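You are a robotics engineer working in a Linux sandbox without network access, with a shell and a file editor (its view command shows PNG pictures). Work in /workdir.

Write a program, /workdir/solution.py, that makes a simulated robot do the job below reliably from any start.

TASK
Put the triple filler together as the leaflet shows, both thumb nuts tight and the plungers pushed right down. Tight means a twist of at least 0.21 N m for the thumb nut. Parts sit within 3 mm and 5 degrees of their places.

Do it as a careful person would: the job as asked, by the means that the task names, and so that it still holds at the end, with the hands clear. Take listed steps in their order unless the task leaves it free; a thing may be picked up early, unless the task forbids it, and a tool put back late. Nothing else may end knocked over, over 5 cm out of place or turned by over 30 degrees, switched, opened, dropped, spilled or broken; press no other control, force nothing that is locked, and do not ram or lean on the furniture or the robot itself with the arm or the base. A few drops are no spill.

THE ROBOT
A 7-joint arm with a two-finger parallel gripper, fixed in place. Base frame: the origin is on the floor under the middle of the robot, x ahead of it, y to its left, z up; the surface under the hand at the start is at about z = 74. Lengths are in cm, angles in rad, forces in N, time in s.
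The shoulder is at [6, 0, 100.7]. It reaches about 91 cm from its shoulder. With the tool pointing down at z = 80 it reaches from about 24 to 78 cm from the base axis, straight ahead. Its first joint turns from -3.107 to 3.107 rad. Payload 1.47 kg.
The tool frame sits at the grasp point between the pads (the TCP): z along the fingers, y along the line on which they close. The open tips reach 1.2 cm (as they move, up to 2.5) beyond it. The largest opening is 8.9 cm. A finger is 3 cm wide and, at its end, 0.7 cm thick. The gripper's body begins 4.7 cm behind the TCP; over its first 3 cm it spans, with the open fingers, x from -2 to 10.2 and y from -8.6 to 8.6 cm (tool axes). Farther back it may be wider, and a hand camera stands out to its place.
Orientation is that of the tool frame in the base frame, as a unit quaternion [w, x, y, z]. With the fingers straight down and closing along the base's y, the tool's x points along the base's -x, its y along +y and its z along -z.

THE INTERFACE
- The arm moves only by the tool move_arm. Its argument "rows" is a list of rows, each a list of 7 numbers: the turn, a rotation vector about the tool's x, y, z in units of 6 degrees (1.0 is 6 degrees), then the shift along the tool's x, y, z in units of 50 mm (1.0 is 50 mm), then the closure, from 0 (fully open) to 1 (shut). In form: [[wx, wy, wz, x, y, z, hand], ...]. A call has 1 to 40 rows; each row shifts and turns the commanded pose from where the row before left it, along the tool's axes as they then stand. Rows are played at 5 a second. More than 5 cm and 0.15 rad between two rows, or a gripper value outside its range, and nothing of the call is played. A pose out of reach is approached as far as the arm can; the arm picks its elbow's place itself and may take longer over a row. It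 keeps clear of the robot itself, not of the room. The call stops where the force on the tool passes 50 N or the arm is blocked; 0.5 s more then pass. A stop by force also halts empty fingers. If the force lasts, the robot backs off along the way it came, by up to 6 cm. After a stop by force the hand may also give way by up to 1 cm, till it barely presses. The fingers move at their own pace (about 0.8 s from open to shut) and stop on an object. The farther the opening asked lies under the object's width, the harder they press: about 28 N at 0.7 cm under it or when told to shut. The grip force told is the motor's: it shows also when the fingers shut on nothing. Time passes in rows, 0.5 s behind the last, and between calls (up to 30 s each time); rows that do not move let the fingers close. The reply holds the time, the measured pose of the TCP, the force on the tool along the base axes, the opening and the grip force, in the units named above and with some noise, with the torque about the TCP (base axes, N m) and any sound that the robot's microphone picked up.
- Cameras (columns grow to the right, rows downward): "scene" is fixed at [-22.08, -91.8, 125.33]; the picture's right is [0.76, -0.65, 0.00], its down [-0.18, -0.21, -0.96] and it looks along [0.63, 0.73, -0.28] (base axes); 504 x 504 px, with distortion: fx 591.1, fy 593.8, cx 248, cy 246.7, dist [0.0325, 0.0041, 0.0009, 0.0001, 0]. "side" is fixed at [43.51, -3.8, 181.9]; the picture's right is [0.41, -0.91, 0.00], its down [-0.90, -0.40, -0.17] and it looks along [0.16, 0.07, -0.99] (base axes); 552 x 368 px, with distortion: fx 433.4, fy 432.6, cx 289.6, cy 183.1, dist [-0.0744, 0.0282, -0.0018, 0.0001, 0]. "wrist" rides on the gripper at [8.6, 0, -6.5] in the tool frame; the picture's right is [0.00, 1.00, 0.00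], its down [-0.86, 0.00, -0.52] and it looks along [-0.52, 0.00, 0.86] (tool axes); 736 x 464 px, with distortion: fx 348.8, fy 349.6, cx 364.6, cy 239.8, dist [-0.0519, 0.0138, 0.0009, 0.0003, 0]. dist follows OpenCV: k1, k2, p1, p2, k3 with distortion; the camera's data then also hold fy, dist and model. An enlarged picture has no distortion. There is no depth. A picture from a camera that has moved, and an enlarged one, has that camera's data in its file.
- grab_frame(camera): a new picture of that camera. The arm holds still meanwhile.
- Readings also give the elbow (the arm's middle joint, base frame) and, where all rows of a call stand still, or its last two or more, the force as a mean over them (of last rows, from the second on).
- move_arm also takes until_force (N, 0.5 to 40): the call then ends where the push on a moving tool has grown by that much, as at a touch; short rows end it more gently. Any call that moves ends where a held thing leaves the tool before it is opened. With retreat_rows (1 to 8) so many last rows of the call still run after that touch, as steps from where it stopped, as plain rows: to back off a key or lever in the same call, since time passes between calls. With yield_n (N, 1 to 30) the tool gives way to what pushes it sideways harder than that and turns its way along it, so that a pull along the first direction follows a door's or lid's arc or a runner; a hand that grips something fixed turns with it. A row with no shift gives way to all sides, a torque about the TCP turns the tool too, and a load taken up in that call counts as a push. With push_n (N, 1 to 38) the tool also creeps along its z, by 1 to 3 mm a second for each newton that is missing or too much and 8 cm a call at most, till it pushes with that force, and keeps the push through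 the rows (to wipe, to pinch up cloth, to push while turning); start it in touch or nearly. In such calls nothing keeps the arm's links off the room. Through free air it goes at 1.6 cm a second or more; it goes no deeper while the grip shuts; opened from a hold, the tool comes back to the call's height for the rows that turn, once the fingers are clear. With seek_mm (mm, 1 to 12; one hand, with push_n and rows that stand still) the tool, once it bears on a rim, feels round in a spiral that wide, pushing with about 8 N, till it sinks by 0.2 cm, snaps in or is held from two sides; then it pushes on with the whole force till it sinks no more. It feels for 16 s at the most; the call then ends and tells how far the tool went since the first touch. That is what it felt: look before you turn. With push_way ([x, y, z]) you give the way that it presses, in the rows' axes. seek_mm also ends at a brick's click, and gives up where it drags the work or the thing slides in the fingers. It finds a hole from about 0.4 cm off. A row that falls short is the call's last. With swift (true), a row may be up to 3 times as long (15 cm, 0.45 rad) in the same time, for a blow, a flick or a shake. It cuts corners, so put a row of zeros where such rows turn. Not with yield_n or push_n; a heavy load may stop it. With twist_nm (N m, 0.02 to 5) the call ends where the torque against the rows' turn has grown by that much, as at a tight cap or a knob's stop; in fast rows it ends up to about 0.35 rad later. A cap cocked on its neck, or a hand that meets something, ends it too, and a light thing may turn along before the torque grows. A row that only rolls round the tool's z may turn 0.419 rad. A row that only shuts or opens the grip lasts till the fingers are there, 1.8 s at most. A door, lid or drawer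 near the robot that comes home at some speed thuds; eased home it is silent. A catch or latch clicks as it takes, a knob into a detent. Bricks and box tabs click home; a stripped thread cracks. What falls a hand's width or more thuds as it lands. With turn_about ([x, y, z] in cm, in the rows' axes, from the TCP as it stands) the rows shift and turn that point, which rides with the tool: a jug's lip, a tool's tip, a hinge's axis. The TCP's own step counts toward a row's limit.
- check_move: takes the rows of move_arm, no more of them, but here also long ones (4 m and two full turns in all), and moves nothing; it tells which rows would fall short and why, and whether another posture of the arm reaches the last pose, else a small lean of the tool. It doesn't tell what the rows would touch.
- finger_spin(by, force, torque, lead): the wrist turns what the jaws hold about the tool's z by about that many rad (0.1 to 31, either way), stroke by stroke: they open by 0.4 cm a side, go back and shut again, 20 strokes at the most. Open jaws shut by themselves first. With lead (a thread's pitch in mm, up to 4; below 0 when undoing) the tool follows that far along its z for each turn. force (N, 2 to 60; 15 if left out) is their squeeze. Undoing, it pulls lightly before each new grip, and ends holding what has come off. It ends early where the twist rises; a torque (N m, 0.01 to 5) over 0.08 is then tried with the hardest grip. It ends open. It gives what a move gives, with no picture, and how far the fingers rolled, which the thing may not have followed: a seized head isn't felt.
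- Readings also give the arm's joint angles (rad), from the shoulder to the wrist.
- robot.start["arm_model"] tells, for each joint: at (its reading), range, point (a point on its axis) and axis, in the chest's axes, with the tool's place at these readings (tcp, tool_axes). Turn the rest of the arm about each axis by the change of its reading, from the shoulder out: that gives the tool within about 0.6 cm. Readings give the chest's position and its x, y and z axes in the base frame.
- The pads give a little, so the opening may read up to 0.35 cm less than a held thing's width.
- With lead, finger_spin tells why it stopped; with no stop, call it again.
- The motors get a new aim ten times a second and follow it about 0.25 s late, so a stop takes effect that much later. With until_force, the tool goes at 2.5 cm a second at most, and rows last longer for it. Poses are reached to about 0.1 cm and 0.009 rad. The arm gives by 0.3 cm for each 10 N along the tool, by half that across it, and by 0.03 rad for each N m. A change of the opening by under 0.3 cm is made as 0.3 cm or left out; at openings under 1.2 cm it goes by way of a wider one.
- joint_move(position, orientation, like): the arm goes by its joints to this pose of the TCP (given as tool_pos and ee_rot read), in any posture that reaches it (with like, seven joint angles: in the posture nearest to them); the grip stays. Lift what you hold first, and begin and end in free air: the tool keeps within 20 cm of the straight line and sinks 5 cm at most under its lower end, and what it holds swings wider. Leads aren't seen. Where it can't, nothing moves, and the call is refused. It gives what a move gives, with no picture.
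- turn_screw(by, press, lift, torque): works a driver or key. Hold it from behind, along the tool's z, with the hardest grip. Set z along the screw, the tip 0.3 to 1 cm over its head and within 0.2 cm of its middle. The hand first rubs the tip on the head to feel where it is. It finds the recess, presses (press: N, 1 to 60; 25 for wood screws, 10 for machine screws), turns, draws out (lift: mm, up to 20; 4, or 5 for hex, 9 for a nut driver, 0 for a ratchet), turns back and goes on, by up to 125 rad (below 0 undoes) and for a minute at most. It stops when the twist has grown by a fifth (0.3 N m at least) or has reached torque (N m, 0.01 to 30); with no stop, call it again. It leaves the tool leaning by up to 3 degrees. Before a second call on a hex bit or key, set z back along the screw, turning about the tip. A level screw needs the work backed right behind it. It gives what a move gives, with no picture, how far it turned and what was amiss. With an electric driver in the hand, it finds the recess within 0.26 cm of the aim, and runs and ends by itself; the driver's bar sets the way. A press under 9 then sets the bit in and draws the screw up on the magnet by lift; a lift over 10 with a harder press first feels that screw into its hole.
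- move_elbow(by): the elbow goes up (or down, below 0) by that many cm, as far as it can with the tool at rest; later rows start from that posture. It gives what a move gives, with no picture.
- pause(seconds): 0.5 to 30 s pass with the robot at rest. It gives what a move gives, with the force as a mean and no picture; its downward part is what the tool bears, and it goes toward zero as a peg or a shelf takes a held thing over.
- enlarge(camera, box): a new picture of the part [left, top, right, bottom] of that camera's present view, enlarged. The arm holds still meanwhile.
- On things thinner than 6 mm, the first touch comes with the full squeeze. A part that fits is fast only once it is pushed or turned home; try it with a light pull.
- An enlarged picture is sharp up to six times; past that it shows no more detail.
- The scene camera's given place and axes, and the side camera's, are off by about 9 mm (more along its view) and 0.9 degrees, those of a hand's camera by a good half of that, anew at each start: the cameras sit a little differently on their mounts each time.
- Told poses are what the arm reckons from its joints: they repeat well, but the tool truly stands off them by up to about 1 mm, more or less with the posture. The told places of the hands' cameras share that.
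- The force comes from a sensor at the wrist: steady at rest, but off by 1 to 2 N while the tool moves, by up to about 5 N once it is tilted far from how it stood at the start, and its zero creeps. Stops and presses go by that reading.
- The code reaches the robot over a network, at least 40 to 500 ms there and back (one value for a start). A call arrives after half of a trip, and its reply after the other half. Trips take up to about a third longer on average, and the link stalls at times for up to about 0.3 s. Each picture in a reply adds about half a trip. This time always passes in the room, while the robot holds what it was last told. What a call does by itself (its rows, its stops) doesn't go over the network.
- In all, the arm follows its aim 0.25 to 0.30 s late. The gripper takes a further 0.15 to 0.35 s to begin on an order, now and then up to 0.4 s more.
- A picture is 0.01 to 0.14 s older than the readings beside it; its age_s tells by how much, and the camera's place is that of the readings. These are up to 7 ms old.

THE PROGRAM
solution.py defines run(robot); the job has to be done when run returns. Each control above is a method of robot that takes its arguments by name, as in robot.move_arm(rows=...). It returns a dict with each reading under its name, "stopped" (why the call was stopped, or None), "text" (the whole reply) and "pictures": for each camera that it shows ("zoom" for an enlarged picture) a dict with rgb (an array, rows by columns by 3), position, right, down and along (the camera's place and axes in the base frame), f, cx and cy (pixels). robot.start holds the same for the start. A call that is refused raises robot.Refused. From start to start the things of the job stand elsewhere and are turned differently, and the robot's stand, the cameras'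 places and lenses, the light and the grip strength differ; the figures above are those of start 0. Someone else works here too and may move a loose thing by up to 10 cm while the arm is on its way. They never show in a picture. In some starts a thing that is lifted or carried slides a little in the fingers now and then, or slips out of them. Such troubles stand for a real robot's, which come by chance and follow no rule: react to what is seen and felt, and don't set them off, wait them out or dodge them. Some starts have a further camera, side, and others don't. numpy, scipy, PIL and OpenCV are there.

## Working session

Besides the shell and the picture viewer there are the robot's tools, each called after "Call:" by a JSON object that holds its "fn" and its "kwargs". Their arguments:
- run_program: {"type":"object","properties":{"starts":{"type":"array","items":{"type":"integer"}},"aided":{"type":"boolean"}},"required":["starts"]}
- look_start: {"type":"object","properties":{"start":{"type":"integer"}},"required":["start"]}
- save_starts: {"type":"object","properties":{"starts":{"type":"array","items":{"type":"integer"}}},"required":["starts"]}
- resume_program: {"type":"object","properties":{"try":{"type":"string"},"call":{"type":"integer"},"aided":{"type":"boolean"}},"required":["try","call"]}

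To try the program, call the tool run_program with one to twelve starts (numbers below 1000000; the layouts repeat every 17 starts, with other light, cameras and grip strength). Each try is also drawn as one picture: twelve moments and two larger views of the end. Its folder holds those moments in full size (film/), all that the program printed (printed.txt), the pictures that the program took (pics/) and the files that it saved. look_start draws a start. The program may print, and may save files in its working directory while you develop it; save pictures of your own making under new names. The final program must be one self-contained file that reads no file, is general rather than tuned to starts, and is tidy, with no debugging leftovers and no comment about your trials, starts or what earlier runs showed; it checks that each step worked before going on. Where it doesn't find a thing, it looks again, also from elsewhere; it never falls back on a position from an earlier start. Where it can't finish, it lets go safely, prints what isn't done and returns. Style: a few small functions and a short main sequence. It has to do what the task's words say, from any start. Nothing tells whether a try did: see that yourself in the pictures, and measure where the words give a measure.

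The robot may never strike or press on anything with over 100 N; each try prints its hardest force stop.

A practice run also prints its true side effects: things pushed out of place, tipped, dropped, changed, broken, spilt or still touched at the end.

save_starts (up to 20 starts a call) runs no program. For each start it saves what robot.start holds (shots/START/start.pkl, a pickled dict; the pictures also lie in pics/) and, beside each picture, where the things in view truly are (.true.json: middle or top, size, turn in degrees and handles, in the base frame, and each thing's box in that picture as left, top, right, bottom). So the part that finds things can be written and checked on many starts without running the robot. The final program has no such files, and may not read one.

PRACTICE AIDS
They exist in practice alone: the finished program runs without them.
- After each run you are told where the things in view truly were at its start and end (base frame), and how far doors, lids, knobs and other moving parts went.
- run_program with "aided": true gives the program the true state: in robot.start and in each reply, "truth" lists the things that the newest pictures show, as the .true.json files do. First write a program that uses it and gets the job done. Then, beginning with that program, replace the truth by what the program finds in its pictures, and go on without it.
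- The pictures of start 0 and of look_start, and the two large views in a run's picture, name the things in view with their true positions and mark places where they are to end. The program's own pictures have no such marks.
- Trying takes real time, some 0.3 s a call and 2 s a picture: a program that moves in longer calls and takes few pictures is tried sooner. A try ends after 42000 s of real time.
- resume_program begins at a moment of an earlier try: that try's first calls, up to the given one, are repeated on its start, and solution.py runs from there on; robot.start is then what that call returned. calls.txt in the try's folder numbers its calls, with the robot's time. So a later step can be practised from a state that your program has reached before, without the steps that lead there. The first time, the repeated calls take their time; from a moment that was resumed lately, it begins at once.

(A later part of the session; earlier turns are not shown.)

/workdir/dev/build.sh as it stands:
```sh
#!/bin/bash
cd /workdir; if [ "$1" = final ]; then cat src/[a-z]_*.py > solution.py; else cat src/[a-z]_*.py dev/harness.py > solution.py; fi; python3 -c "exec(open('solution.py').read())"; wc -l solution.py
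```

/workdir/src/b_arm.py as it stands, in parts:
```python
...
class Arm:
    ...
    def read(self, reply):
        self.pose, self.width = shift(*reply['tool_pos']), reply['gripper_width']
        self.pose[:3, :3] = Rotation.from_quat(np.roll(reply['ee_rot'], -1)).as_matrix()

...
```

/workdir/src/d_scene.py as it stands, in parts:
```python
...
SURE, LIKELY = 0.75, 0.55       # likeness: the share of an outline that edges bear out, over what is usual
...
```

```bash
cd /workdir && cat src/d_scene.py src/e_plan.py
```

```text
# ---------------------------------------------------------------- finding things

SURE, LIKELY = 0.75, 0.55       # likeness: the share of an outline that edges bear out, over what is usual


def best_first(pairs):
    return sorted(pairs, key=lambda pair: -pair[0])


def blue_end_up(plunger, views):
    """The plunger, turned end for end if that puts its cap where the pictures are bluer."""
    ends = apply(plunger.pose, np.outer((0.7, 7.7), UP))
    redness = sum((view.pick(view.smoothed(2), view.project(ends))[:, 1] for view in views if view.shows(ends).all()),
                  np.zeros(2))
    return plunger if redness[1] <= redness[0] else Thing(PLUNGER, plunger.pose @ shift(z=PLUNGER.height) @ turn(y=180))


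def settled(thing, views, others):
    """The thing fitted as it rests on a level top, or askew if that fits clearly better: (likeness, thing)."""
    kind, others = thing.kind, [other for other in others if other is not thing]
    if kind is PLUNGER:
        thing = blue_end_up(thing, views)
    level, support = fit(thing, views, others, reaches=(.4, .25, .15, .08) if kind.is_round else (1, .6, .3, .15, .08))
    if kind.grips and support > 0.3 * kind.plain:
        askew, better = fit(level, views, others, LOOSE)
        if better > 1.15 * support and askew.surface[:, 2].min() > TABLE - 0.2:
            level, support = askew, better / 1.15
    return support / kind.plain, level


def tumbled(thing, views, others):
    """The best match among tilted copies of a thing, for one that is propped on another: (likeness, thing)."""
    half = np.ptp(thing.kind.surface, axis=0) / 2
    tilts = grid(range(-3, 4), range(-3, 4), [0]) * 35 / [norm(half[1:]), norm(half[::2]), 1]
    around = grid(spaced(-1.2, 1.2, 0.3), spaced(-1.2, 1.2, 0.3), spaced(-1, 2, 0.3))
    copies = [Thing(thing.kind, thing.pose @ pose_of(half[2] * UP, tilt) @ shift(z=-half[2])) for tilt in tilts]
    ranked = best_first(best_offset(tilted, views, around, 0.3) for tilted in copies)
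    return best_first(settled(tilted, views, others) for _, tilted in ranked[:4])[0]


def candidates(kind, views, spots, others, leans=(0,), headings=()):
    """Things of the kind that may lie on the spots beside the others: (likeness, thing), the best first."""
    picked = []
    for agreement, thing in scan(kind, views, spots, kind.tolerance, leans, headings):
        if len(picked) < (10 if kind.is_round else 3) and agreement > 0.12 and not any(map(thing.overlaps, others)):
            if sum(norm(thing.middle - other.middle) < 2 for other in picked) < min(len(leans), 3):
                picked.append(thing)
    return best_first(settled(thing, views, others) for thing in picked)


def table_spots(kind, things=(), near=24):
    """Spots on the table that the things leave bare."""
    spots = grid(spaced(near, 104, kind.tolerance), spaced(-58, 58, kind.tolerance), [TABLE])
    for thing in things:
        spots = spots[KDTree(thing.surface[:, :2]).query(spots[:, :2], distance_upper_bound=0.6)[0] > 0.6]
    return spots


def top_spots(kind, things):
    """Spots on the flat tops of the things."""
    return np.vstack([apply(thing.pose, piece.top(kind.tolerance) + piece.offset) for thing in things if thing.lean < 2
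                      for piece in thing.kind.pieces if isinstance(piece, Block)])


def as_held(part, tool, views):
    """The part where it is in the fingers, in which it may have slid or swung: (likeness, part)."""
    _, support = fit(part, views, freedom=(.03, .03, .03, .3, .3, .3), reaches=(.1, .08))
    pads = tool @ shift(z=1.4)
    slides = grid(spaced(-1.8, 1.8, 0.12), [0], spaced(-1.2, 2.4, 0.12)) @ tool[:3, :3].T
    swung = [part.moved(pads @ turn(y=by) @ inv(pads)) for by in spaced(-36, 36, 15 / part.kind.radius)]
    ranked = best_first(best_offset(each, views, slides, 0.12) for each in swung)
    slid, better = max((fit(each, views, (), (1, .1, 1, 1, 10, 1), tool) for _, each in [(0, part), *ranked[:3]]),
                       key=lambda pair: pair[1])
    return (better / part.kind.plain, slid) if better > 1.15 * support else (support / part.kind.plain, part)


class Scene:
    """What is known of the table: the stand, the heights of the parts seated on it, and the loose things."""

    def __init__(self, stand):
        self.stand, self.seated, self.loose = stand, {}, []

    def part_at(self, seat, height):
        return Thing(seat.kind, self.stand.pose @ shift(seat.x, 0, height))

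    def filler(self, but=None):
        return [self.stand, *(self.part_at(*pair) for pair in self.seated.items() if pair[0] is not but)]

    @property
    def things(self):
        return self.filler() + self.loose

    def obstacles(self, but=None):
        return np.vstack([thing.surface for thing in self.filler(but) + self.loose if thing is not but])

    def all_of(self, kind):
        return [thing for thing in self.loose if thing.kind is kind]

    def lacks(self, kind):
        return sum(thing.kind is kind for thing in self.things) < kind.count

    def find_stand(self, views, others=()):
        """Fits the stand with its parts anew, and searches round its place if it has been moved."""
        pieces = [piece.at(seat.x, height) for seat, height in self.seated.items() for piece in seat.kind.pieces]
        whole = Thing(replace(STAND, pieces=STAND.pieces + pieces), self.stand.pose)
        found = [fit(whole, views, others)[::-1]]
        if found[0][0] < 0.9 * STAND.plain:
            spots = whole.pose[:3, 3] + grid(spaced(-12, 12, 0.4), spaced(-12, 12, 0.4), [0])
            ranked = scan(whole.kind, views, spots, 0.4, headings=list(whole.heading + spaced(-45, 45, 3)), others=others)
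            found += [fit(thing, views, others, reaches=(.8, .5, .3, .15, .08))[::-1] for _, thing in ranked[:4]]
        support, whole = best_first(found)[0]
        if support < LIKELY * STAND.plain:
            raise Setback('the stand is not where it was')
        self.stand = Thing(STAND, whole.pose)

    def check_seat(self, seat, views):
        """Notes whether a part sits in the seat, and how high."""
        others = self.filler(but=seat)
        part = best_offset(self.part_at(seat, seat.home), views, np.outer(spaced(0, seat.slack, 0.1), UP), 0.15, others)[1]
        part, support = fit(part, views, others, (.1, .1, .3, .5, .5, .5), reaches=(.25, .15, .1, .08))
        upright = part.lean < 5 and norm(part.middle - self.part_at(seat, part.foot).middle) < 0.3
        least = 0.35 if self.seated.pop(seat, None) else LIKELY
        if support > least * seat.kind.plain and upright and -0.3 < part.foot - seat.home < seat.slack:
            self.seated[seat] = part.foot if part.foot > seat.home + 0.3 else seat.home

    def check_open_seats(self, views):
        """Checks the seats that are ready for their parts and have no other part over them."""
        for index, seat in reversed(list(enumerate(SEATS))):
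            stacked = [other for other in SEATS if other.x == seat.x or PLATE in (other.kind, seat.kind)]
            if all((other in self.seated) == (SEATS.index(other) < index) for other in stacked if other is not seat):
                self.check_seat(seat, views)

    def admit(self, found, least, views):
        for likeness, thing in best_first(found):
            if likeness > least and self.lacks(thing.kind) and not any(map(thing.overlaps, self.things)):
                self.loose.append(thing)
                for view in views:
                    view.strike_out(thing)

    def search_upright(self, kind, views, _):
        if kind is LEAFLET:
            return candidates(kind, views, table_spots(kind, near=76), (), kind.rests, range(-16, 17, 2))
        if kind is PLATE_REST:
            hidden = [resting(kind, *plate.middle[:2], TABLE, plate.heading) for plate in self.all_of(PLATE)
                      if abs(plate.middle[2] - TABLE - 1.9) < 0.2]
            if hidden:
                return [(1, hidden[0])]
        spots = table_spots(kind, self.things) + PLATE_REST.height * UP * (kind is PLATE)
        racked = [Thing(kind, rack.pose @ shift(*hole)) for rack in self.all_of(RACK) for hole in RACK_HOLES if kind is PLUNGER]
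        return candidates(kind, views, spots, self.things) + [settled(thing, views, self.things) for thing in racked]

    def search_fallen(self, kind, views, _):
        return candidates(kind, views, table_spots(kind, self.things), self.things, kind.rests)

    def search_tops(self, kind, views, _):
        return candidates(kind, views, top_spots(kind, self.things), self.things, kind.rests)

    def search_propped(self, kind, views, found):
        vague = [thing for _, thing in best_first(found) if thing.kind is kind and not any(map(thing.overlaps, self.things))]
        return [tumbled(thing, views, self.things) for thing in vague[:4]]

    def take_stock(self, views):
        """Checks that the loose things are where they were, and searches ever more widely for those that aren't."""
        found = [settled(thing, views, self.things) for thing in self.loose]
        self.loose = []
        for view, thing in product(views, self.filler()):
            view.strike_out(thing)
        self.admit(found, SURE, views)
        searches = [*product([self.search_upright], (RACK, LEAFLET, *PARTS, PLATE_REST)),
                    *product([self.search_fallen, self.search_tops, self.search_propped], PARTS)]
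        for search, kind in searches:
            if self.lacks(kind):
                found += search(kind, views, found)
                self.admit(found, SURE, views)
        self.admit(found, LIKELY, views)
        self.found = found


# ---------------------------------------------------------------- planning

HOVER = 1.2                     # a part or the fingertips wait this far over what they go down on
CRUISE = 21.0                   # the height over the table at which the empty hand travels


def lift_needed(pose, boxes, obstacles, gap):
    """How far boxes in the pose's frame must rise till they, and all above them, are clear of the obstacle points."""
    needed = 0.0
    for box in np.add(boxes, [[-gap], [gap]]):
        corners = apply(pose, grid(*box.T))
        obstacles_near = obstacles[(obstacles > corners.min(axis=0)).all(axis=1)]
        local = apply(inv(pose), obstacles_near[(obstacles_near < corners.max(axis=0))[:, :2].all(axis=1)])
        crossings = (local - box[:, None]) / (pose[2, :3] + 1e-9)
        enter, leave = crossings.min(axis=0).max(axis=1), crossings.max(axis=0).min(axis=1)
        needed = max(needed, leave[enter < leave].max(initial=0))
    return needed


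def hand_lift(pose, width, obstacles, gap):
    half = hand_boxes(width)
    near = obstacles[(obstacles[:, 2] > pose[2, 3] - 9 - gap) & (norm(obstacles[:, :2] - pose[:2, 3], axis=1) < 30)]
    return lift_needed(pose, [*half, *np.sort(half[:4] * (1, -1, 1), axis=1)], near, gap)


def headroom(pose, width):
    """The height of the hand's lowest point over the table."""
    slope = np.array([pose[2, 0], -abs(pose[2, 1]), pose[2, 2]])
    return (hand_boxes(width) * slope).min(axis=1).sum(axis=1).min() + pose[2, 3] - TABLE


def route(start, goal, width, obstacles, held):
    """Poses up to the one over the goal. A held part goes no higher than it must, the empty hand goes high."""
    gap, floor = (1.2, min(start[2, 3], goal[2, 3])) if held else (2.5, max(TABLE + CRUISE, goal[2, 3]))
    poses = [drawn_in(shift(z=floor - pose[2, 3]) @ pose) for pose in [start, *between(start, goal, gap)]]
    lifts = np.array([max(hand_lift(pose, width, obstacles, gap), gap - headroom(pose, width)) for pose in poses])
    if held:
        box = [[held.kind.surface.min(axis=0), held.kind.surface.max(axis=0)]]
        parts = [held.moved(pose) for pose in poses]
        lifts = np.max([lifts, [lift_needed(part.pose, box, obstacles, gap) for part in parts],
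                        [TABLE + gap - part.surface[:, 2].min() for part in parts]], axis=0)
    lifts[-1] = max(lifts[-1], goal[2, 3] - floor)
    lifts = np.minimum(np.maximum.accumulate(lifts), np.maximum.accumulate(lifts[::-1])[::-1])
    way = [start]
    for pair, lift in zip(zip(poses, poses[1:]), np.maximum(lifts[1:], lifts[:-1])):
        way += [pose for pose in map(drawn_in, shift(z=lift) @ pair) if not np.allclose(pose, way[-1])]
    return way


def awkwardness(tool):
    terms = to_terms(tool)
    return (norm(terms[3:5]) / 35) ** 2 + (terms[5] / 120) ** 2 + (terms[5] / 145) ** 8


def hindrance(arm, tool, hold, obstacles):
    """What the surroundings and the arm's reach add to the cost of working at a pose; infinite if they forbid it."""
    spare = LONGEST_STRETCH - max(stretch(tool), stretch(shift(z=5) @ tool))
    widths = (hold.width, hold.opening)
    if spare < 0 or min(headroom(tool, width) for width in widths) < 0.12:
        return np.inf
    gaps = list(takewhile(lambda gap: not any(hand_lift(tool, width, obstacles, gap) for width in widths), (.12, .3, .7, 1.6)))
    joints = arm.posture(tool) if gaps else None
    if joints is None or any(min(point[2] - TABLE, norm(obstacles - point, axis=1).min()) < 8 for point in arm.forearm(joints)):
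        return np.inf
    return 0.5 / gaps[-1] - 0.3 + max(0, 1.5 - spare)


def cheapest(options, weigh):
    """The least of weigh(option) -> (cost, result), for (lowest possible cost, option) pairs."""
    best = (np.inf, None)
    for bound, option in sorted(options, key=lambda pair: pair[0]):
        if bound > best[0] - 0.3:
            break
        best = min(best, weigh(bound, option), key=lambda pair: pair[0])
    return best


@dataclass(eq=False)
class Hold:
    pose: np.ndarray            # the tool in the part's frame
    width: float
    opening: float
    cost: float = 0.0
    is_firm: bool = True        # the part keeps its pose as the pads close on it

    def options(self, placings):
        """The tool poses, coming from above, for (cost, pose) placings of the part: (cost, tool) pairs."""
        tools = [(cost, pose @ self.pose) for cost, pose in placings]
        return [(cost + awkwardness(tool) + 10 * tool[2, 1] ** 2, tool)
                for cost, tool in tools if tool[2, 2] < -0.46 and abs(tool[2, 1]) < 0.4]

    def best_tool(self, arm, placings, obstacles):
        return cheapest(self.options(placings), lambda cost, tool: (cost + hindrance(arm, tool, self, obstacles), tool))


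def side_holds(kind):
    """The ways in which the pads can lie on two sides of a part without its meeting the rest of the hand."""
    width, pad_spots = kind.width, ((0, 1.0), (-0.85, 0.75), (0.85, 0.75))
    for (rank, (x, z)), lean, (across, depth) in product(enumerate(kind.grips), range(-170, 181, 10), pad_spots):
        pose = hand_at((x, 0, z), 0, lean) @ shift(across, 0, depth - fingertip(width))
        local = apply(inv(pose), kind.surface)
        if not any(((local > low - 0.3) & (local < high + 0.3)).all(axis=1).any() for low, high in hand_boxes(width)[4:]):
            yield Hold(pose, width, width + 1.5, rank + abs(across))
            yield Hold(pose, width, width + 0.7, rank + abs(across) + 1.5)


def turned_all_ways(part):
    """The placings of a part that its symmetry makes the same: (0, pose) pairs."""
    pose = part.pose
    ends = [pose, pose @ shift(z=part.kind.height) @ turn(y=180)] if part.kind.reversible else [pose]
    if part.kind.is_round:
        ends = [end @ turn(z=heading_of(end[2, :2])) if 5 < part.lean < 175 else end for end in ends]
    return [(0, end @ turn(z=spin)) for end in ends if end[2, 2] > -0.3 or not part.kind.reversible
            for spin in range(0, 360, 15 if part.kind.is_round else 180)]


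def rough_holds(part):
    """Holds across a part from any side as it lies, good enough to get it out of a corner."""
    pose = turned_all_ways(part)[0][1]
    for aslant, lean in product(range(0, 360, 15), (0, 20, 40, 60)):
        tool = hand_at(part.middle, part.heading + aslant, lean)
        sides = apply(inv(tool), part.surface)[:, 1]
        width = np.ptp(sides)
        if width < WIDEST - 0.4:
            tool = tool @ shift(0.85 * (lean > 0), sides.min() + width / 2, 1.0 - fingertip(width))
            tool = shift(z=max(0, 0.2 - headroom(tool, width))) @ tool
            yield Hold(inv(pose) @ tool, width, min(width + 1.2, WIDEST), abs(wrap(4 * aslant)) / 60, is_firm=False)


def free_placings(part, leans, obstacles):
    """Ways to set a part down on a free spot, best upright or with its top toward the robot: (cost, pose) pairs."""
    spots = grid(range(38, 75, 3), range(-45, 46, 3))
    room = KDTree(obstacles[:, :2]).query(spots)[0] - part.kind.radius
    merits = np.minimum(room, 7) - 0.1 * norm(spots - part.middle[:2], axis=1) - ((norm(spots, axis=1) - 62) / 9) ** 2
    spot, placings = spots[np.where(room > 1, merits, -np.inf).argmax()], []
    for lean, away, spin, drop in product(leans, range(-180, 180, 30), (0, 180), (0, 0.4, 0.9)):
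        pose = resting(part.kind, *spot, TABLE + drop, bearing(spot) + 180 + away, lean).pose @ turn(z=spin)
        placings.append((lean / 10 + 3 * drop + (lean % 180 > 0) * abs(away) / 60, pose))
    return placings


def plan_transfer(arm, part, holds, goals, obstacles):
    """The best (hold, tool pose) for taking the part so that it can be brought to one of the goals, or None."""
    starts = turned_all_ways(part)

    def weigh(_, hold):
        putting, _ = hold.best_tool(arm, goals, obstacles)
        taking, tool = hold.best_tool(arm, starts, obstacles) if putting < np.inf else (np.inf, None)
        return hold.cost + taking + putting, (hold, tool)

    def least(hold, placings):
        return min((cost for cost, tool in hold.options(placings) if stretch(tool) < LONGEST_STRETCH), default=np.inf)

    bounds = [(hold.cost + least(hold, starts), hold) for hold in holds]
    bounds = [(bound + least(hold, goals), hold) for bound, hold in bounds if bound < np.inf]
    return cheapest([pair for pair in bounds if pair[0] < np.inf], weigh)[1]
```

```bash
cd /workdir && cat src/f_steps.py; cat dev/harness.py
```

```text
# ---------------------------------------------------------------- the work place

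TOUCH = 6.0                     # N, a force that ends a careful move
LOOKOUTS = [(52, 26, 120, 38), (56, 0, 120, 38), (52, -26, 120, 38)]    # the camera's place and the hand's lean
LOOKOUT_CHANGES = [(0, 0, 0, 0), (14, 8, -4, -18), (-10, -8, -4, -4), (16, -8, -8, -4), (-4, 8, 0, -18)]


class Cell:
    """The arm with its camera, what it holds (in the tool's frame), and the scene before it."""

    def __init__(self, robot):
        self.arm = Arm(robot)
        self.camera = Camera(self.arm)
        self.scene = self.held = self.hold = None

    def overview(self, attempt, take_views):
        """Views from three places high over the table, which differ from attempt to attempt."""
        views = []
        lookouts = np.add(LOOKOUTS, LOOKOUT_CHANGES[attempt % len(LOOKOUT_CHANGES)])
        for *eye, lean in lookouts if self.arm.pose[1, 3] > 0 else lookouts[::-1]:
            self.arm.jump(drawn_in(hand_at(eye, 0, lean) @ shift(*-self.camera.on_tool[:3, 3])))
            views += take_views()
        return views

    def calibrate_camera(self):
        """Finds the stand and, by looking at it from all round, how the camera sits on the hand."""
        for attempt in range(len(LOOKOUT_CHANGES)):
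            views = self.overview(attempt, self.camera.wide)
            for _, stand in scan(STAND, views, table_spots(STAND), STAND.tolerance)[:1]:
                stand, _ = fit(stand, views, reaches=(1, .7, .5, .3))
                for twist in (-100, 0, 100):
                    self.arm.jump(drawn_in(hand_at(stand.middle + 16 * UP, bearing(stand.middle) + twist)))
                    views += self.camera.close_up(stand, 2)
                stand.pose, correction = calibrate(stand, views)
                for view in views:
                    view.pose = view.pose @ correction
                if min(fit(stand, [view], freedom=FIXED, reaches=(.08,))[1] for view in (views[1], *views[3:])) > 0.35:
                    self.camera.mount, self.scene = correction, Scene(stand)
                    return
        raise Setback('the stand was not found')

    def survey(self, attempt):
        self.rise()
        views = self.overview(attempt, self.camera.quarters)
        self.scene.find_stand(views)
        self.scene.check_open_seats(views)
        self.scene.take_stock(views)

    def rise(self):
        """Takes the empty hand straight up, clear of everything."""
        by = TABLE + CRUISE + 6 - self.arm.aim[2, 3]
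        if by > 0:
            self.arm.go(*(drawn_in(shift(z=z) @ self.arm.aim) for z in spaced(0, by, 1.5)[1:]), within=3)

    def travel(self, goal):
        """Goes to a tool pose; it feels its way down, and all the way when it carries a part."""
        arm = self.arm
        is_near = arm.off(goal) < 1 and norm(turn_of(goal @ inv(arm.pose))) < 4
        way = [] if is_near else route(arm.aim, goal, arm.width, self.scene.obstacles(), self.held)
        if way and not self.held:
            arm.go(*way, within=1)
        arm.go(*(way if self.held else []), goal, within=0.1, until_force=TOUCH)

    def look_again(self, part):
        """The part as a close look shows it."""
        views, others = self.camera.close_up(part, 1.5), [thing for thing in self.scene.things if thing is not part]
        nearby = best_offset(part, views, grid(spaced(-1, 1, 0.15), spaced(-1, 1, 0.15), [0]), 0.2, others)[1]
        likeness, seen = best_first(settled(guess, views, others) for guess in (part, nearby))[0]
        if likeness < LIKELY or norm(seen.surface - part.surface, axis=1).max() > 1.2:
            raise Setback(f'the {part.kind.name} is not where it was')
        return seen

    def check_held(self):
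        part = self.held.moved(self.arm.pose)
        views = self.camera.close_up(part, 1.0)
        likeness, part = as_held(self.held.moved(self.arm.pose), self.arm.pose, views)
        if likeness < 0.35 or self.arm.width < 1:
            raise Setback(f'the {part.kind.name} is no longer held properly')
        self.held = part.moved(inv(self.arm.pose))

    def check_stand(self):
        views = self.camera.wide()
        self.scene.find_stand(views, [self.held.moved(self.arm.pose)] if self.held else [])


# ---------------------------------------------------------------- handling parts

def pick(cell, part, hold, tool):
    arm = cell.arm
    above = max(3.5, part.surface[:, 2].max() - TABLE - headroom(tool, hold.opening) + HOVER)
    arm.jaws(hold.opening)
    cell.travel(shift(z=above) @ tool)
    seen = cell.look_again(part)
    tool = seen.pose @ inv(part.pose) @ tool
    tool = shift(z=max(0, 0.12 - headroom(tool, hold.width))) @ tool
    arm.go(shift(z=above) @ tool, within=0.1)
    if arm.lower(arm.pose[2, 3] - tool[2, 3], TOUCH) > 0.3:
        raise Setback(f'the fingers met something at the {part.kind.name}')
    arm.jaws(0)
    if arm.width < 0.8 or (hold.is_firm and abs(arm.width - hold.width) > 0.4):
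        arm.jaws(hold.opening)
        raise Setback(f'the fingers missed the {part.kind.name}')
    seen = seen.moved(shift(*-apply(inv(arm.pose), seen.middle)[1] * arm.pose[:3, 1]))
    gripped, support = fit(seen, cell.camera.close_up(seen, 1.0), reaches=(.25, .15, .1, .08))
    cell.scene.loose.remove(part)
    cell.hold, cell.held = hold, (gripped if support > LIKELY * part.kind.plain else seen).moved(inv(arm.pose))


def release(cell):
    """Opens the fingers and lifts them off the part, which it returns."""
    part, cell.held = cell.held.moved(cell.arm.pose), None
    cell.arm.jaws(cell.hold.opening)
    cell.scene.loose.append(part)
    cell.arm.lift(4)
    return part


def goal_for(cell, placings):
    """Of the placings, the one to which the held part can best be brought."""
    _, tool = cell.hold.best_tool(cell.arm, placings, cell.scene.obstacles())
    if tool is None:
        raise Setback(f'there is no room to put the {cell.held.kind.name} down')
    return tool @ inv(cell.hold.pose)


def tool_for(cell, goal):
    """The tool pose that brings the held part to the goal with the least change from the planned one."""
    planned = goal @ cell.hold.pose
    part = cell.held.moved(planned).pose
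    if cell.held.kind.reversible and part[:3, 2] @ goal[:3, 2] < 0:
        part = part @ shift(z=cell.held.kind.height) @ turn(y=180)
    spin = heading_of((inv(goal) @ part)[:3, 0])
    return goal @ turn(z=spin if cell.held.kind.is_round else 180 * round(spin / 180)) @ inv(part) @ planned


def set_down(cell, placings):
    tool = tool_for(cell, goal_for(cell, placings))
    cell.travel(shift(z=HOVER) @ tool)
    cell.arm.lower(HOVER + 1, 3)
    part = release(cell)
    part.pose = shift(z=TABLE - part.surface[:, 2].min()) @ part.pose


def line_up(cell, seat):
    """Brings the held part over its seat, till a fresh look at both calls for no more than a small correction."""
    scene, height = cell.scene, seat.mouth - seat.let_go + HOVER
    for _ in range(4):
        on_stand = inv(scene.stand.pose) @ goal_for(cell, turned_all_ways(scene.part_at(seat, seat.let_go)))
        # The plate hides the stand from the camera, so it stops short at the side for the look.
        aside = 8 * np.sign(apply(inv(scene.stand.pose), cell.arm.pose[:3, 3])[1]) * (seat.kind is PLATE)
        cell.travel(tool_for(cell, scene.stand.pose @ shift(0, aside, height) @ on_stand))
        cell.check_held()
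        cell.check_stand()
        if cell.arm.off(tool_for(cell, scene.stand.pose @ shift(0, aside, height) @ on_stand)) < 0.6:
            return cell.arm.go(tool_for(cell, scene.stand.pose @ shift(z=height) @ on_stand), within=0.07, until_force=TOUCH)
    raise Setback(f'the {seat.kind.name} could not be lined up')


def insert(cell, seat):
    arm = cell.arm
    for attempt in range(3):
        line_up(cell, seat)
        arm.lower(cell.held.moved(arm.pose).foot - seat.let_go + 0.15, 5)
        if attempt and cell.held.moved(arm.pose).foot > seat.mouth - 0.4:
            arm.press(8, seek_mm=3)
            arm.lower(cell.held.moved(arm.pose).foot - seat.let_go + 0.15, 8)
        foot = cell.held.moved(arm.pose).foot
        if foot < max(seat.let_go + 0.45, seat.home + seat.slack):
            part = release(cell)
            cell.scene.check_seat(seat, cell.camera.close_up(part, 1.5))
            if seat not in cell.scene.seated:
                raise Setback(f'the {seat.kind.name} was not seen in its seat')
            return cell.scene.loose.remove(part)
        arm.lift(seat.mouth + HOVER - foot)
    raise Setback(f'the {seat.kind.name} would not go in')


def choose_move(cell, seat):
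    """A part for the seat, how to take it, and where to set it down if it can't go straight in."""
    scene, kind = cell.scene, seat.kind
    holds = list(side_holds(kind))
    for part in sorted(scene.all_of(kind), key=lambda part: norm(part.middle - scene.stand.middle)):
        obstacles = scene.obstacles(but=part)
        plan = plan_transfer(cell.arm, part, holds, turned_all_ways(scene.part_at(seat, seat.let_go)), obstacles)
        if plan:
            return part, *plan, None
        as_it_lies = [min(kind.rests, key=lambda lean: abs(lean - part.lean))]
        for ways, leans in ((holds, kind.rests), (rough_holds(part), as_it_lies)):
            placings = free_placings(part, leans, obstacles)
            plan = plan_transfer(cell.arm, part, ways, placings, obstacles)
            if plan:
                return part, *plan, placings
    raise Setback(f'no {kind.name} was found that the hand can take')


def fill(cell, seats):
    """Puts a part into each of the seats that is empty, in their order."""
    for seat, _ in product(seats, range(6)):
        if seat not in cell.scene.seated:
            part, hold, tool, stopover = choose_move(cell, seat)
            pick(cell, part, hold, tool)
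            set_down(cell, stopover) if stopover else insert(cell, seat)
            if _ == 5 and seat not in cell.scene.seated:
                raise Setback(f'the {seat.kind.name} could not be turned upright')


# ---------------------------------------------------------------- screwing and pushing

def hover_over(cell, seat, tips, width, opening):
    """Brings the upright hand over a seated part; returns the pose below that has the fingertips at a height."""
    hold = Hold(hand_at((0, 0, tips + fingertip(width)), 0), width, opening)
    cell.arm.jaws(opening)
    for _ in range(3):
        axis = cell.scene.part_at(seat, 0)
        _, tool = hold.best_tool(cell.arm, turned_all_ways(axis), cell.scene.obstacles(but=seat))
        if tool is None:
            break
        above = shift(z=cell.scene.seated[seat] + seat.kind.height + HOVER + 0.5 - tips)
        cell.travel(above @ tool)
        cell.check_stand()
        tool = shift(*cell.scene.part_at(seat, 0).middle - axis.middle) @ tool
        if cell.arm.off(above @ tool) < 0.6:
            cell.arm.go(above @ tool, within=0.08)
            return tool
    raise Setback(f'the hand could not get over the {seat.kind.name}')


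def screw(cell, seat, by):
    """Turns a nut down by so many rad or till it is tight; returns how far it turned and whether it is tight."""
    arm, rolled, tight = cell.arm, 0.0, False
    tool = hover_over(cell, seat, seat.home + 0.65, NUT.width, NUT.width + 1.2)
    if arm.lower(arm.pose[2, 3] - tool[2, 3], TOUCH) > 0.3:
        raise Setback('the fingers met something at the thumb nut')
    for _ in range(8):
        if rolled < by - 1 and not tight:
            arm.lift(tool[2, 3] - arm.aim[2, 3])
            account = arm.spin(by=min(by - rolled, 15.5), force=15, torque=TIGHTEN, lead=PITCH)
            rolled += abs(float(re.search(r'fingers rolled: (\S+)', account)[1]))
            stalled = re.search(r'at about ([\d.]+) N m', account)
            tight = 'rose to the torque asked for' in account or bool(stalled and float(stalled[1]) >= TIGHT)
    arm.lift(4)
    return rolled, tight


def tighten_nuts(cell):
    """Runs one nut nearly down first and then works on both in turn, so that the plate stays level."""
    fill(cell, SEATS[:-3])
    first, second = NUT_SEATS
    if cell.scene.seated[first] > first.home:
        screw(cell, first, 30)
        cell.scene.seated[first] = first.home
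    previous = False
    for seat in [second, first] * 3:
        rolled, tight = screw(cell, seat, 70)
        cell.scene.seated[seat] = seat.home
        if tight and previous and rolled < 3:
            return
        previous = tight
    raise Setback('the thumb nuts are not tight')


def push_plungers(cell):
    fill(cell, SEATS)
    for seat in PLUNGER_SEATS:
        tool = hover_over(cell, seat, seat.home + PLUNGER.height, 0, 0)
        for force in (12, 25, 38):
            proud = cell.arm.lower(cell.arm.pose[2, 3] - tool[2, 3] + 1.5, force) - 1.5
            if proud < 0.15:
                break
        else:
            raise Setback('a plunger would not go right down')
        cell.scene.seated[seat] = seat.home
        cell.arm.lift(2)


def inspect(cell):
    """Withdraws the hand and checks that the nuts and plungers are seen at their places."""
    cell.rise()
    cell.survey(0)
    if any(cell.scene.seated.get(seat) != seat.home for seat in SEATS):
        raise Setback('not all parts are seen in their places')


# ---------------------------------------------------------------- the job

def empty_hand(cell):
    if cell.held and cell.arm.width > 0.8:
        part = cell.held.moved(cell.arm.pose)
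        set_down(cell, free_placings(part, part.kind.rests, cell.scene.obstacles()))
    cell.held = None


def persist(cell, step, *arguments, tries=10):
    """Does a step; after a setback it frees the hand, looks over the whole table and tries again."""
    for attempt in range(tries):
        try:
            if attempt:
                empty_hand(cell)
                cell.survey(attempt - 1)
            return step(cell, *arguments)
        except Setback as setback:
            print(f'Setback: {setback}')
    raise Setback(f'{tries} tries failed')


def run(robot):
    cell = Cell(robot)
    try:
        cell.calibrate_camera()
        persist(cell, Cell.survey, 0)
        for count in range(1, len(SEATS) - 2):
            persist(cell, fill, SEATS[:count])
        persist(cell, tighten_nuts)
        for count in range(len(SEATS) - 2, len(SEATS) + 1):
            persist(cell, fill, SEATS[:count])
        persist(cell, push_plungers)
        persist(cell, inspect, tries=2)
        print('The filler is assembled.')
    except Setback as setback:
        print(f'Not finished: {setback}')


# ---- development harness
import pickle as _pickle, time as _time, traceback as _tb
NAMES={'filler stand':STAND,'filler nozzle':NOZZLE,'filler barrel':BARREL,'filler plunger':PLUNGER,'clamp plate':PLATE,'thumb nut':NUT,'filler rack':RACK,'plate rest':PLATE_REST,'leaflet':LEAFLET}
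def from_truth(t):
    k=NAMES[t['name']]; x,y,_=t['centre']
    if k is LEAFLET: return Thing(k,shift(x,y,74)@turn(z=t['yaw']+90)@shift(-9.7)@turn(y=30))
    return resting(k,x,y,t['foot_top_z'][0],t['yaw'],t['tilt'])
_LOG=[]; _PICS=[]
def note(*a):
    _LOG.append('# '+' '.join(str(np.round(x,2)) if isinstance(x,(float,np.ndarray)) else str(x) for x in a))
class Spy:
    STD=('time','tool_pos','ee_rot','contact_force','ft_torque','gripper_width','grasp_force','joint angles','elbow','chest position','chest axes',"joints allow a turn about the tool's z of")
    def __init__(s,r): s._r=r; s.start=r.start; s.Refused=r.Refused; s.n=0; s.last=r.start
    def __getattr__(s,name):
        def call(**k):
            brief={a:(len(b) if a=='rows' else np.round(b,2).tolist() if not isinstance(b,str) else b) for a,b in k.items() if a not in ('like','orientation','push_way','position')}
            try: r=getattr(s._r,name)(**k)
            except Exception as e:
                _LOG.append(f'{s.n} {name} {brief} REFUSED {e}'); raise
            s.n+=1
            line=f'{s.n} {name} {brief}'
            if 'tool_pos' in r and name not in ('grab_frame',):
                s.last=r
                line+=f" t{r['time']} p{r['tool_pos']} F{r['contact_force']} T{r['ft_torque']} w{r['gripper_width']} g{r['grasp_force']} "+' | '.join(l for l in r['text'].split('\n') if l.split(':')[0] not in s.STD)
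            for c,p in r.get('pictures',{}).items():
                if c=='zoom':
                    p=dict(p); p.update(n=s.n,truth=r.get('truth'),read={q:s.last[q] for q in ('tool_pos','ee_rot','gripper_width','joint angles','contact_force')},tag=str(s.n))
                    p['tool']=(np.array(s.last['tool_pos']),Rotation.from_quat(np.roll(s.last['ee_rot'],-1)).as_matrix()); p['width']=s.last['gripper_width']
                    line+=f' pic{len(_PICS)}'; _PICS.append(p)
            _LOG.append(line)
            return r
        return call
_run=run
def run(robot):
    t0=_time.process_time()
    try: _run(Spy(robot))
    except Exception: print(_tb.format_exc()[-900:])
    finally:
        open('log.txt','w').write('\n'.join(_LOG)+'\n'); _pickle.dump(_PICS,open('log.pkl','wb'))
        print('cpu %.0f s, %d pics, %d lines'%(_time.process_time()-t0,len(_PICS),len(_LOG)))
def _fmt(x):
    if isinstance(x,Thing): return '%s%s l%.1f h%.1f'%(x.kind.name[-6:],np.round(x.middle,2).tolist(),x.lean,x.heading)
    if isinstance(x,Seat): return 'seat(%s %g)'%(x.kind.name[-6:],x.x)
    if isinstance(x,Hold): return 'hold(c%.1f l%.0f%s)'%(x.cost,angle(x.pose[:3,2],-UP),'' if x.is_firm else ' rough')
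    if isinstance(x,np.ndarray) and x.shape==(4,4): return str(np.round(to_terms(x),1).tolist())
    if isinstance(x,tuple): return ' '.join(map(_fmt,x))
    if isinstance(x,(bool,int,np.bool_)): return str(x)
    if isinstance(x,(float,np.floating)): return '%.2f'%x
    return ''
def _trace(owner,name,after=None,before=False):
    f=owner[name] if isinstance(owner,dict) else getattr(owner,name)
    def g(*a,**k):
        if before: note('>>>',name,_fmt(a))
        try: r=f(*a,**k)
        except Setback as e: note('!!!',name,e,after(*a) if after else ''); raise
        if not before or r is not None: note(name,_fmt(a),'->',_fmt(r),after(*a) if after else '')
        return r
    owner.__setitem__(name,g) if isinstance(owner,dict) else setattr(owner,name,g)
_FITS=[]; _fit=fit
def fit(*a,**k):
    r=_fit(*a,**k); _FITS.append(r); del _FITS[:-6]; return r
def _last(n): return lambda *a:'fits '+' '.join('%.2f'%(q/t.kind.plain) for t,q in _FITS[-n:] if t.kind.name==_FITS[-1][0].kind.name)
_G=globals()
for _n in ('pick','insert','set_down','screw'): _trace(_G,_n,before=True)
_trace(_G,'as_held',_last(5)); _trace(Cell,'look_again',_last(4))
_trace(Scene,'find_stand',lambda s,*a:_fmt(s.stand)+' '+_last(5)())
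_trace(Scene,'check_seat',lambda s,seat,*a:'%s foot %.2f off %.2f lean %.1f %s'%(s.seated.get(seat),_FITS[-1][0].foot,norm((_FITS[-1][0].middle-s.part_at(seat,0).middle)[:2]),_FITS[-1][0].lean,_last(1)()))
_admit=Scene.admit; _Q={}
def _adm(s,found,*a):
    _Q.update({id(t):l for l,t in found}); return _admit(s,found,*a)
Scene.admit=_adm
_trace(Scene,'take_stock',lambda s,*a:'; '.join('%s %d,%d,%.1f l%d q%.2f'%(t.kind.name[-4:],*t.middle[:2].round(),t.foot,t.lean,_Q[id(t)]) for t in s.loose)+' LACKS '+','.join(k.name for k in NAMES.values() if s.lacks(k)))
_shoot=Camera.shoot
def _sh(s,*b):
    r=_shoot(s,*b)
    for p in _PICS[-len(b):]: p['mount']=s.mount
    return r
Camera.shoot=_sh
```

```bash
cd /workdir && python3 - <<'E'
import re
p='src/f_steps.py'; s=open(p).read()
s=s.replace("""# ---------------------------------------------------------------- screwing and pushing

""","""# ---------------------------------------------------------------- screwing and pushing

TIGHTEN, TIGHT = 0.33, 0.25     # N m: the twist asked for, and the least that counts when the strokes slip
PITCH = 1.25                    # mm


""")
open(p,'w').write(s)
p='src/d_scene.py'; s=open(p).read()
s=s.replace("least = 0.35 if self.seated.pop(seat, None) else LIKELY","least = LIKELY if self.seated.pop(seat, None) else SURE")
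open(p,'w').write(s)
E
dev/build.sh
```

```text
1491 solution.py
```

Call:
{"fn": "run_program", "kwargs": {"starts": [0,1], "aided": true}}

```text
start 0: the program ran to its end; ended at 1346 s after 416 calls; force stops 0; side effects: none; picture: runs/012_start0/film.png
truly, at the start (base frame, cm): filler stand middle [51.6, 6.0, 81.1], turned -87.0 degrees; filler nozzle middle [65.9, -0.4, 76.0], turned 108.0 degrees; filler barrel middle [55.5, -12.1, 77.0], turned -31.0 degrees; filler plunger middle [55.5, 37.6, 78.2], turned -165.0 degrees; filler nozzle middle [78.1, 21.9, 76.0], turned -96.0 degrees; filler barrel middle [62.4, -7.9, 77.0], turned 117.0 degrees; filler plunger middle [53.1, 23.6, 78.2], turned -132.0 degrees; filler nozzle middle [66.3, 12.4, 76.0], turned 133.0 degrees; filler barrel middle [71.7, -11.6, 77.0], turned -2.0 degrees; filler plunger middle [69.2, 23.4, 78.8], turned -94.0 degrees; clamp plate middle [71.1, -27.3, 75.9], turned -89.0 degrees; thumb nut middle [77.5, 12.6, 74.7], turned 142.0 degrees; thumb nut middle [78.1, 5.2, 74.7], turned -44.0 degrees; filler rack middle [66.2, 29.7, 75.7], turned -94.0 degrees
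truly, at the end (base frame, cm): filler stand middle [51.6, 6.0, 81.1], turned -88.0 degrees; filler nozzle middle [51.9, 1.0, 79.0], turned 150.0 degrees; filler barrel middle [51.6, 6.0, 82.9], turned 37.0 degrees; filler plunger middle [51.5, 11.1, 85.3], turned -138.0 degrees; filler nozzle middle [51.4, 11.1, 79.0], turned -28.0 degrees; filler barrel middle [51.9, 1.0, 82.9], turned 85.0 degrees; filler plunger middle [52.0, 1.0, 85.3], turned 168.0 degrees; filler nozzle middle [51.6, 6.0, 79.0], turned 126.0 degrees; filler barrel middle [51.5, 11.0, 82.9], turned 65.0 degrees; filler plunger middle [51.6, 6.0, 85.3], turned -61.0 degrees; clamp plate middle [51.5, 6.1, 86.2], turned 92.0 degrees; thumb nut middle [51.2, 15.8, 87.2], turned -65.0 degrees; thumb nut middle [52.0, -3.8, 87.3], turned 115.0 degrees; plate rest middle [71.1, -27.3, 74.8], turned -89.0 degrees
The filler is assembled.
cpu 71 s, 101 pics, 519 lines

start 1: the program ran to its end; ended at 646 s after 298 calls; force stops 0; side effects: none; picture: runs/012_start1/film.png
truly, at the start (base frame, cm): filler stand middle [54.3, 5.8, 81.1], turned -103.0 degrees; filler nozzle middle [79.4, 43.7, 76.0], turned -98.0 degrees; filler barrel middle [76.3, -2.6, 77.0], turned 65.0 degrees; filler plunger middle [51.4, 39.0, 78.2], turned -135.0 degrees; filler nozzle middle [78.6, 34.7, 76.0], turned -128.0 degrees; filler barrel middle [57.3, -28.7, 77.0], turned -31.0 degrees; filler plunger middle [50.6, 27.2, 78.2], turned -12.0 degrees; filler nozzle middle [65.3, 48.6, 76.0], turned 128.0 degrees; filler barrel middle [55.5, -21.0, 77.0], turned 170.0 degrees; filler plunger middle [70.0, 26.0, 78.8], turned -90.0 degrees; clamp plate middle [71.1, -19.3, 75.9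], turned -92.0 degrees; thumb nut middle [66.6, -3.6, 74.7], turned -99.0 degrees; thumb nut middle [66.0, 8.0, 74.7], turned 116.0 degrees
truly, at the end (base frame, cm): filler stand middle [54.3, 5.8, 81.1], turned -103.0 degrees; filler nozzle middle [79.9, 52.0, 75.3], turned -101.0 degrees; filler barrel middle [76.3, -2.6, 77.0], turned 65.0 degrees; filler plunger middle [51.4, 39.0, 78.2], turned -135.0 degrees; filler nozzle middle [53.2, 0.9, 79.0], turned -136.0 degrees; filler barrel middle [57.3, -28.7, 77.0], turned -31.0 degrees; filler plunger middle [50.6, 27.2, 78.2], turned -12.0 degrees; filler nozzle middle [54.4, 5.8, 79.0], turned 113.0 degrees; filler barrel middle [55.5, -21.0, 77.0], turned 170.0 degrees; filler plunger middle [70.0, 26.0, 78.8], turned -90.0 degrees; clamp plate middle [71.1, -19.3, 75.9], turned -92.0 degrees; thumb nut middle [66.6, -3.6, 74.7], turned -99.0 degrees; thumb nut middle [66.0, 8.0, 74.7], turned 116.0 degrees; plate rest middle [71.1, -19.3, 74.8], turned -92.0 degrees
Setback: the stand is not where it was
Setback: the nozzle is not where it was
Setback: no nozzle was found that the hand can take
Setback: no nozzle was found that the hand can take
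Setback: no nozzle was found that the hand can take
Setback: no nozzle was found that the hand can take
Setback: no nozzle was found that the hand can take
Setback: no nozzle was found that the hand can take
Setback: no nozzle was found that the hand can take
Setback: no nozzle was found that the hand can take
Setback: no nozzle was found that the hand can take
Not finished: 10 tries failed
cpu 359 s, 153 pics, 392 lines
```

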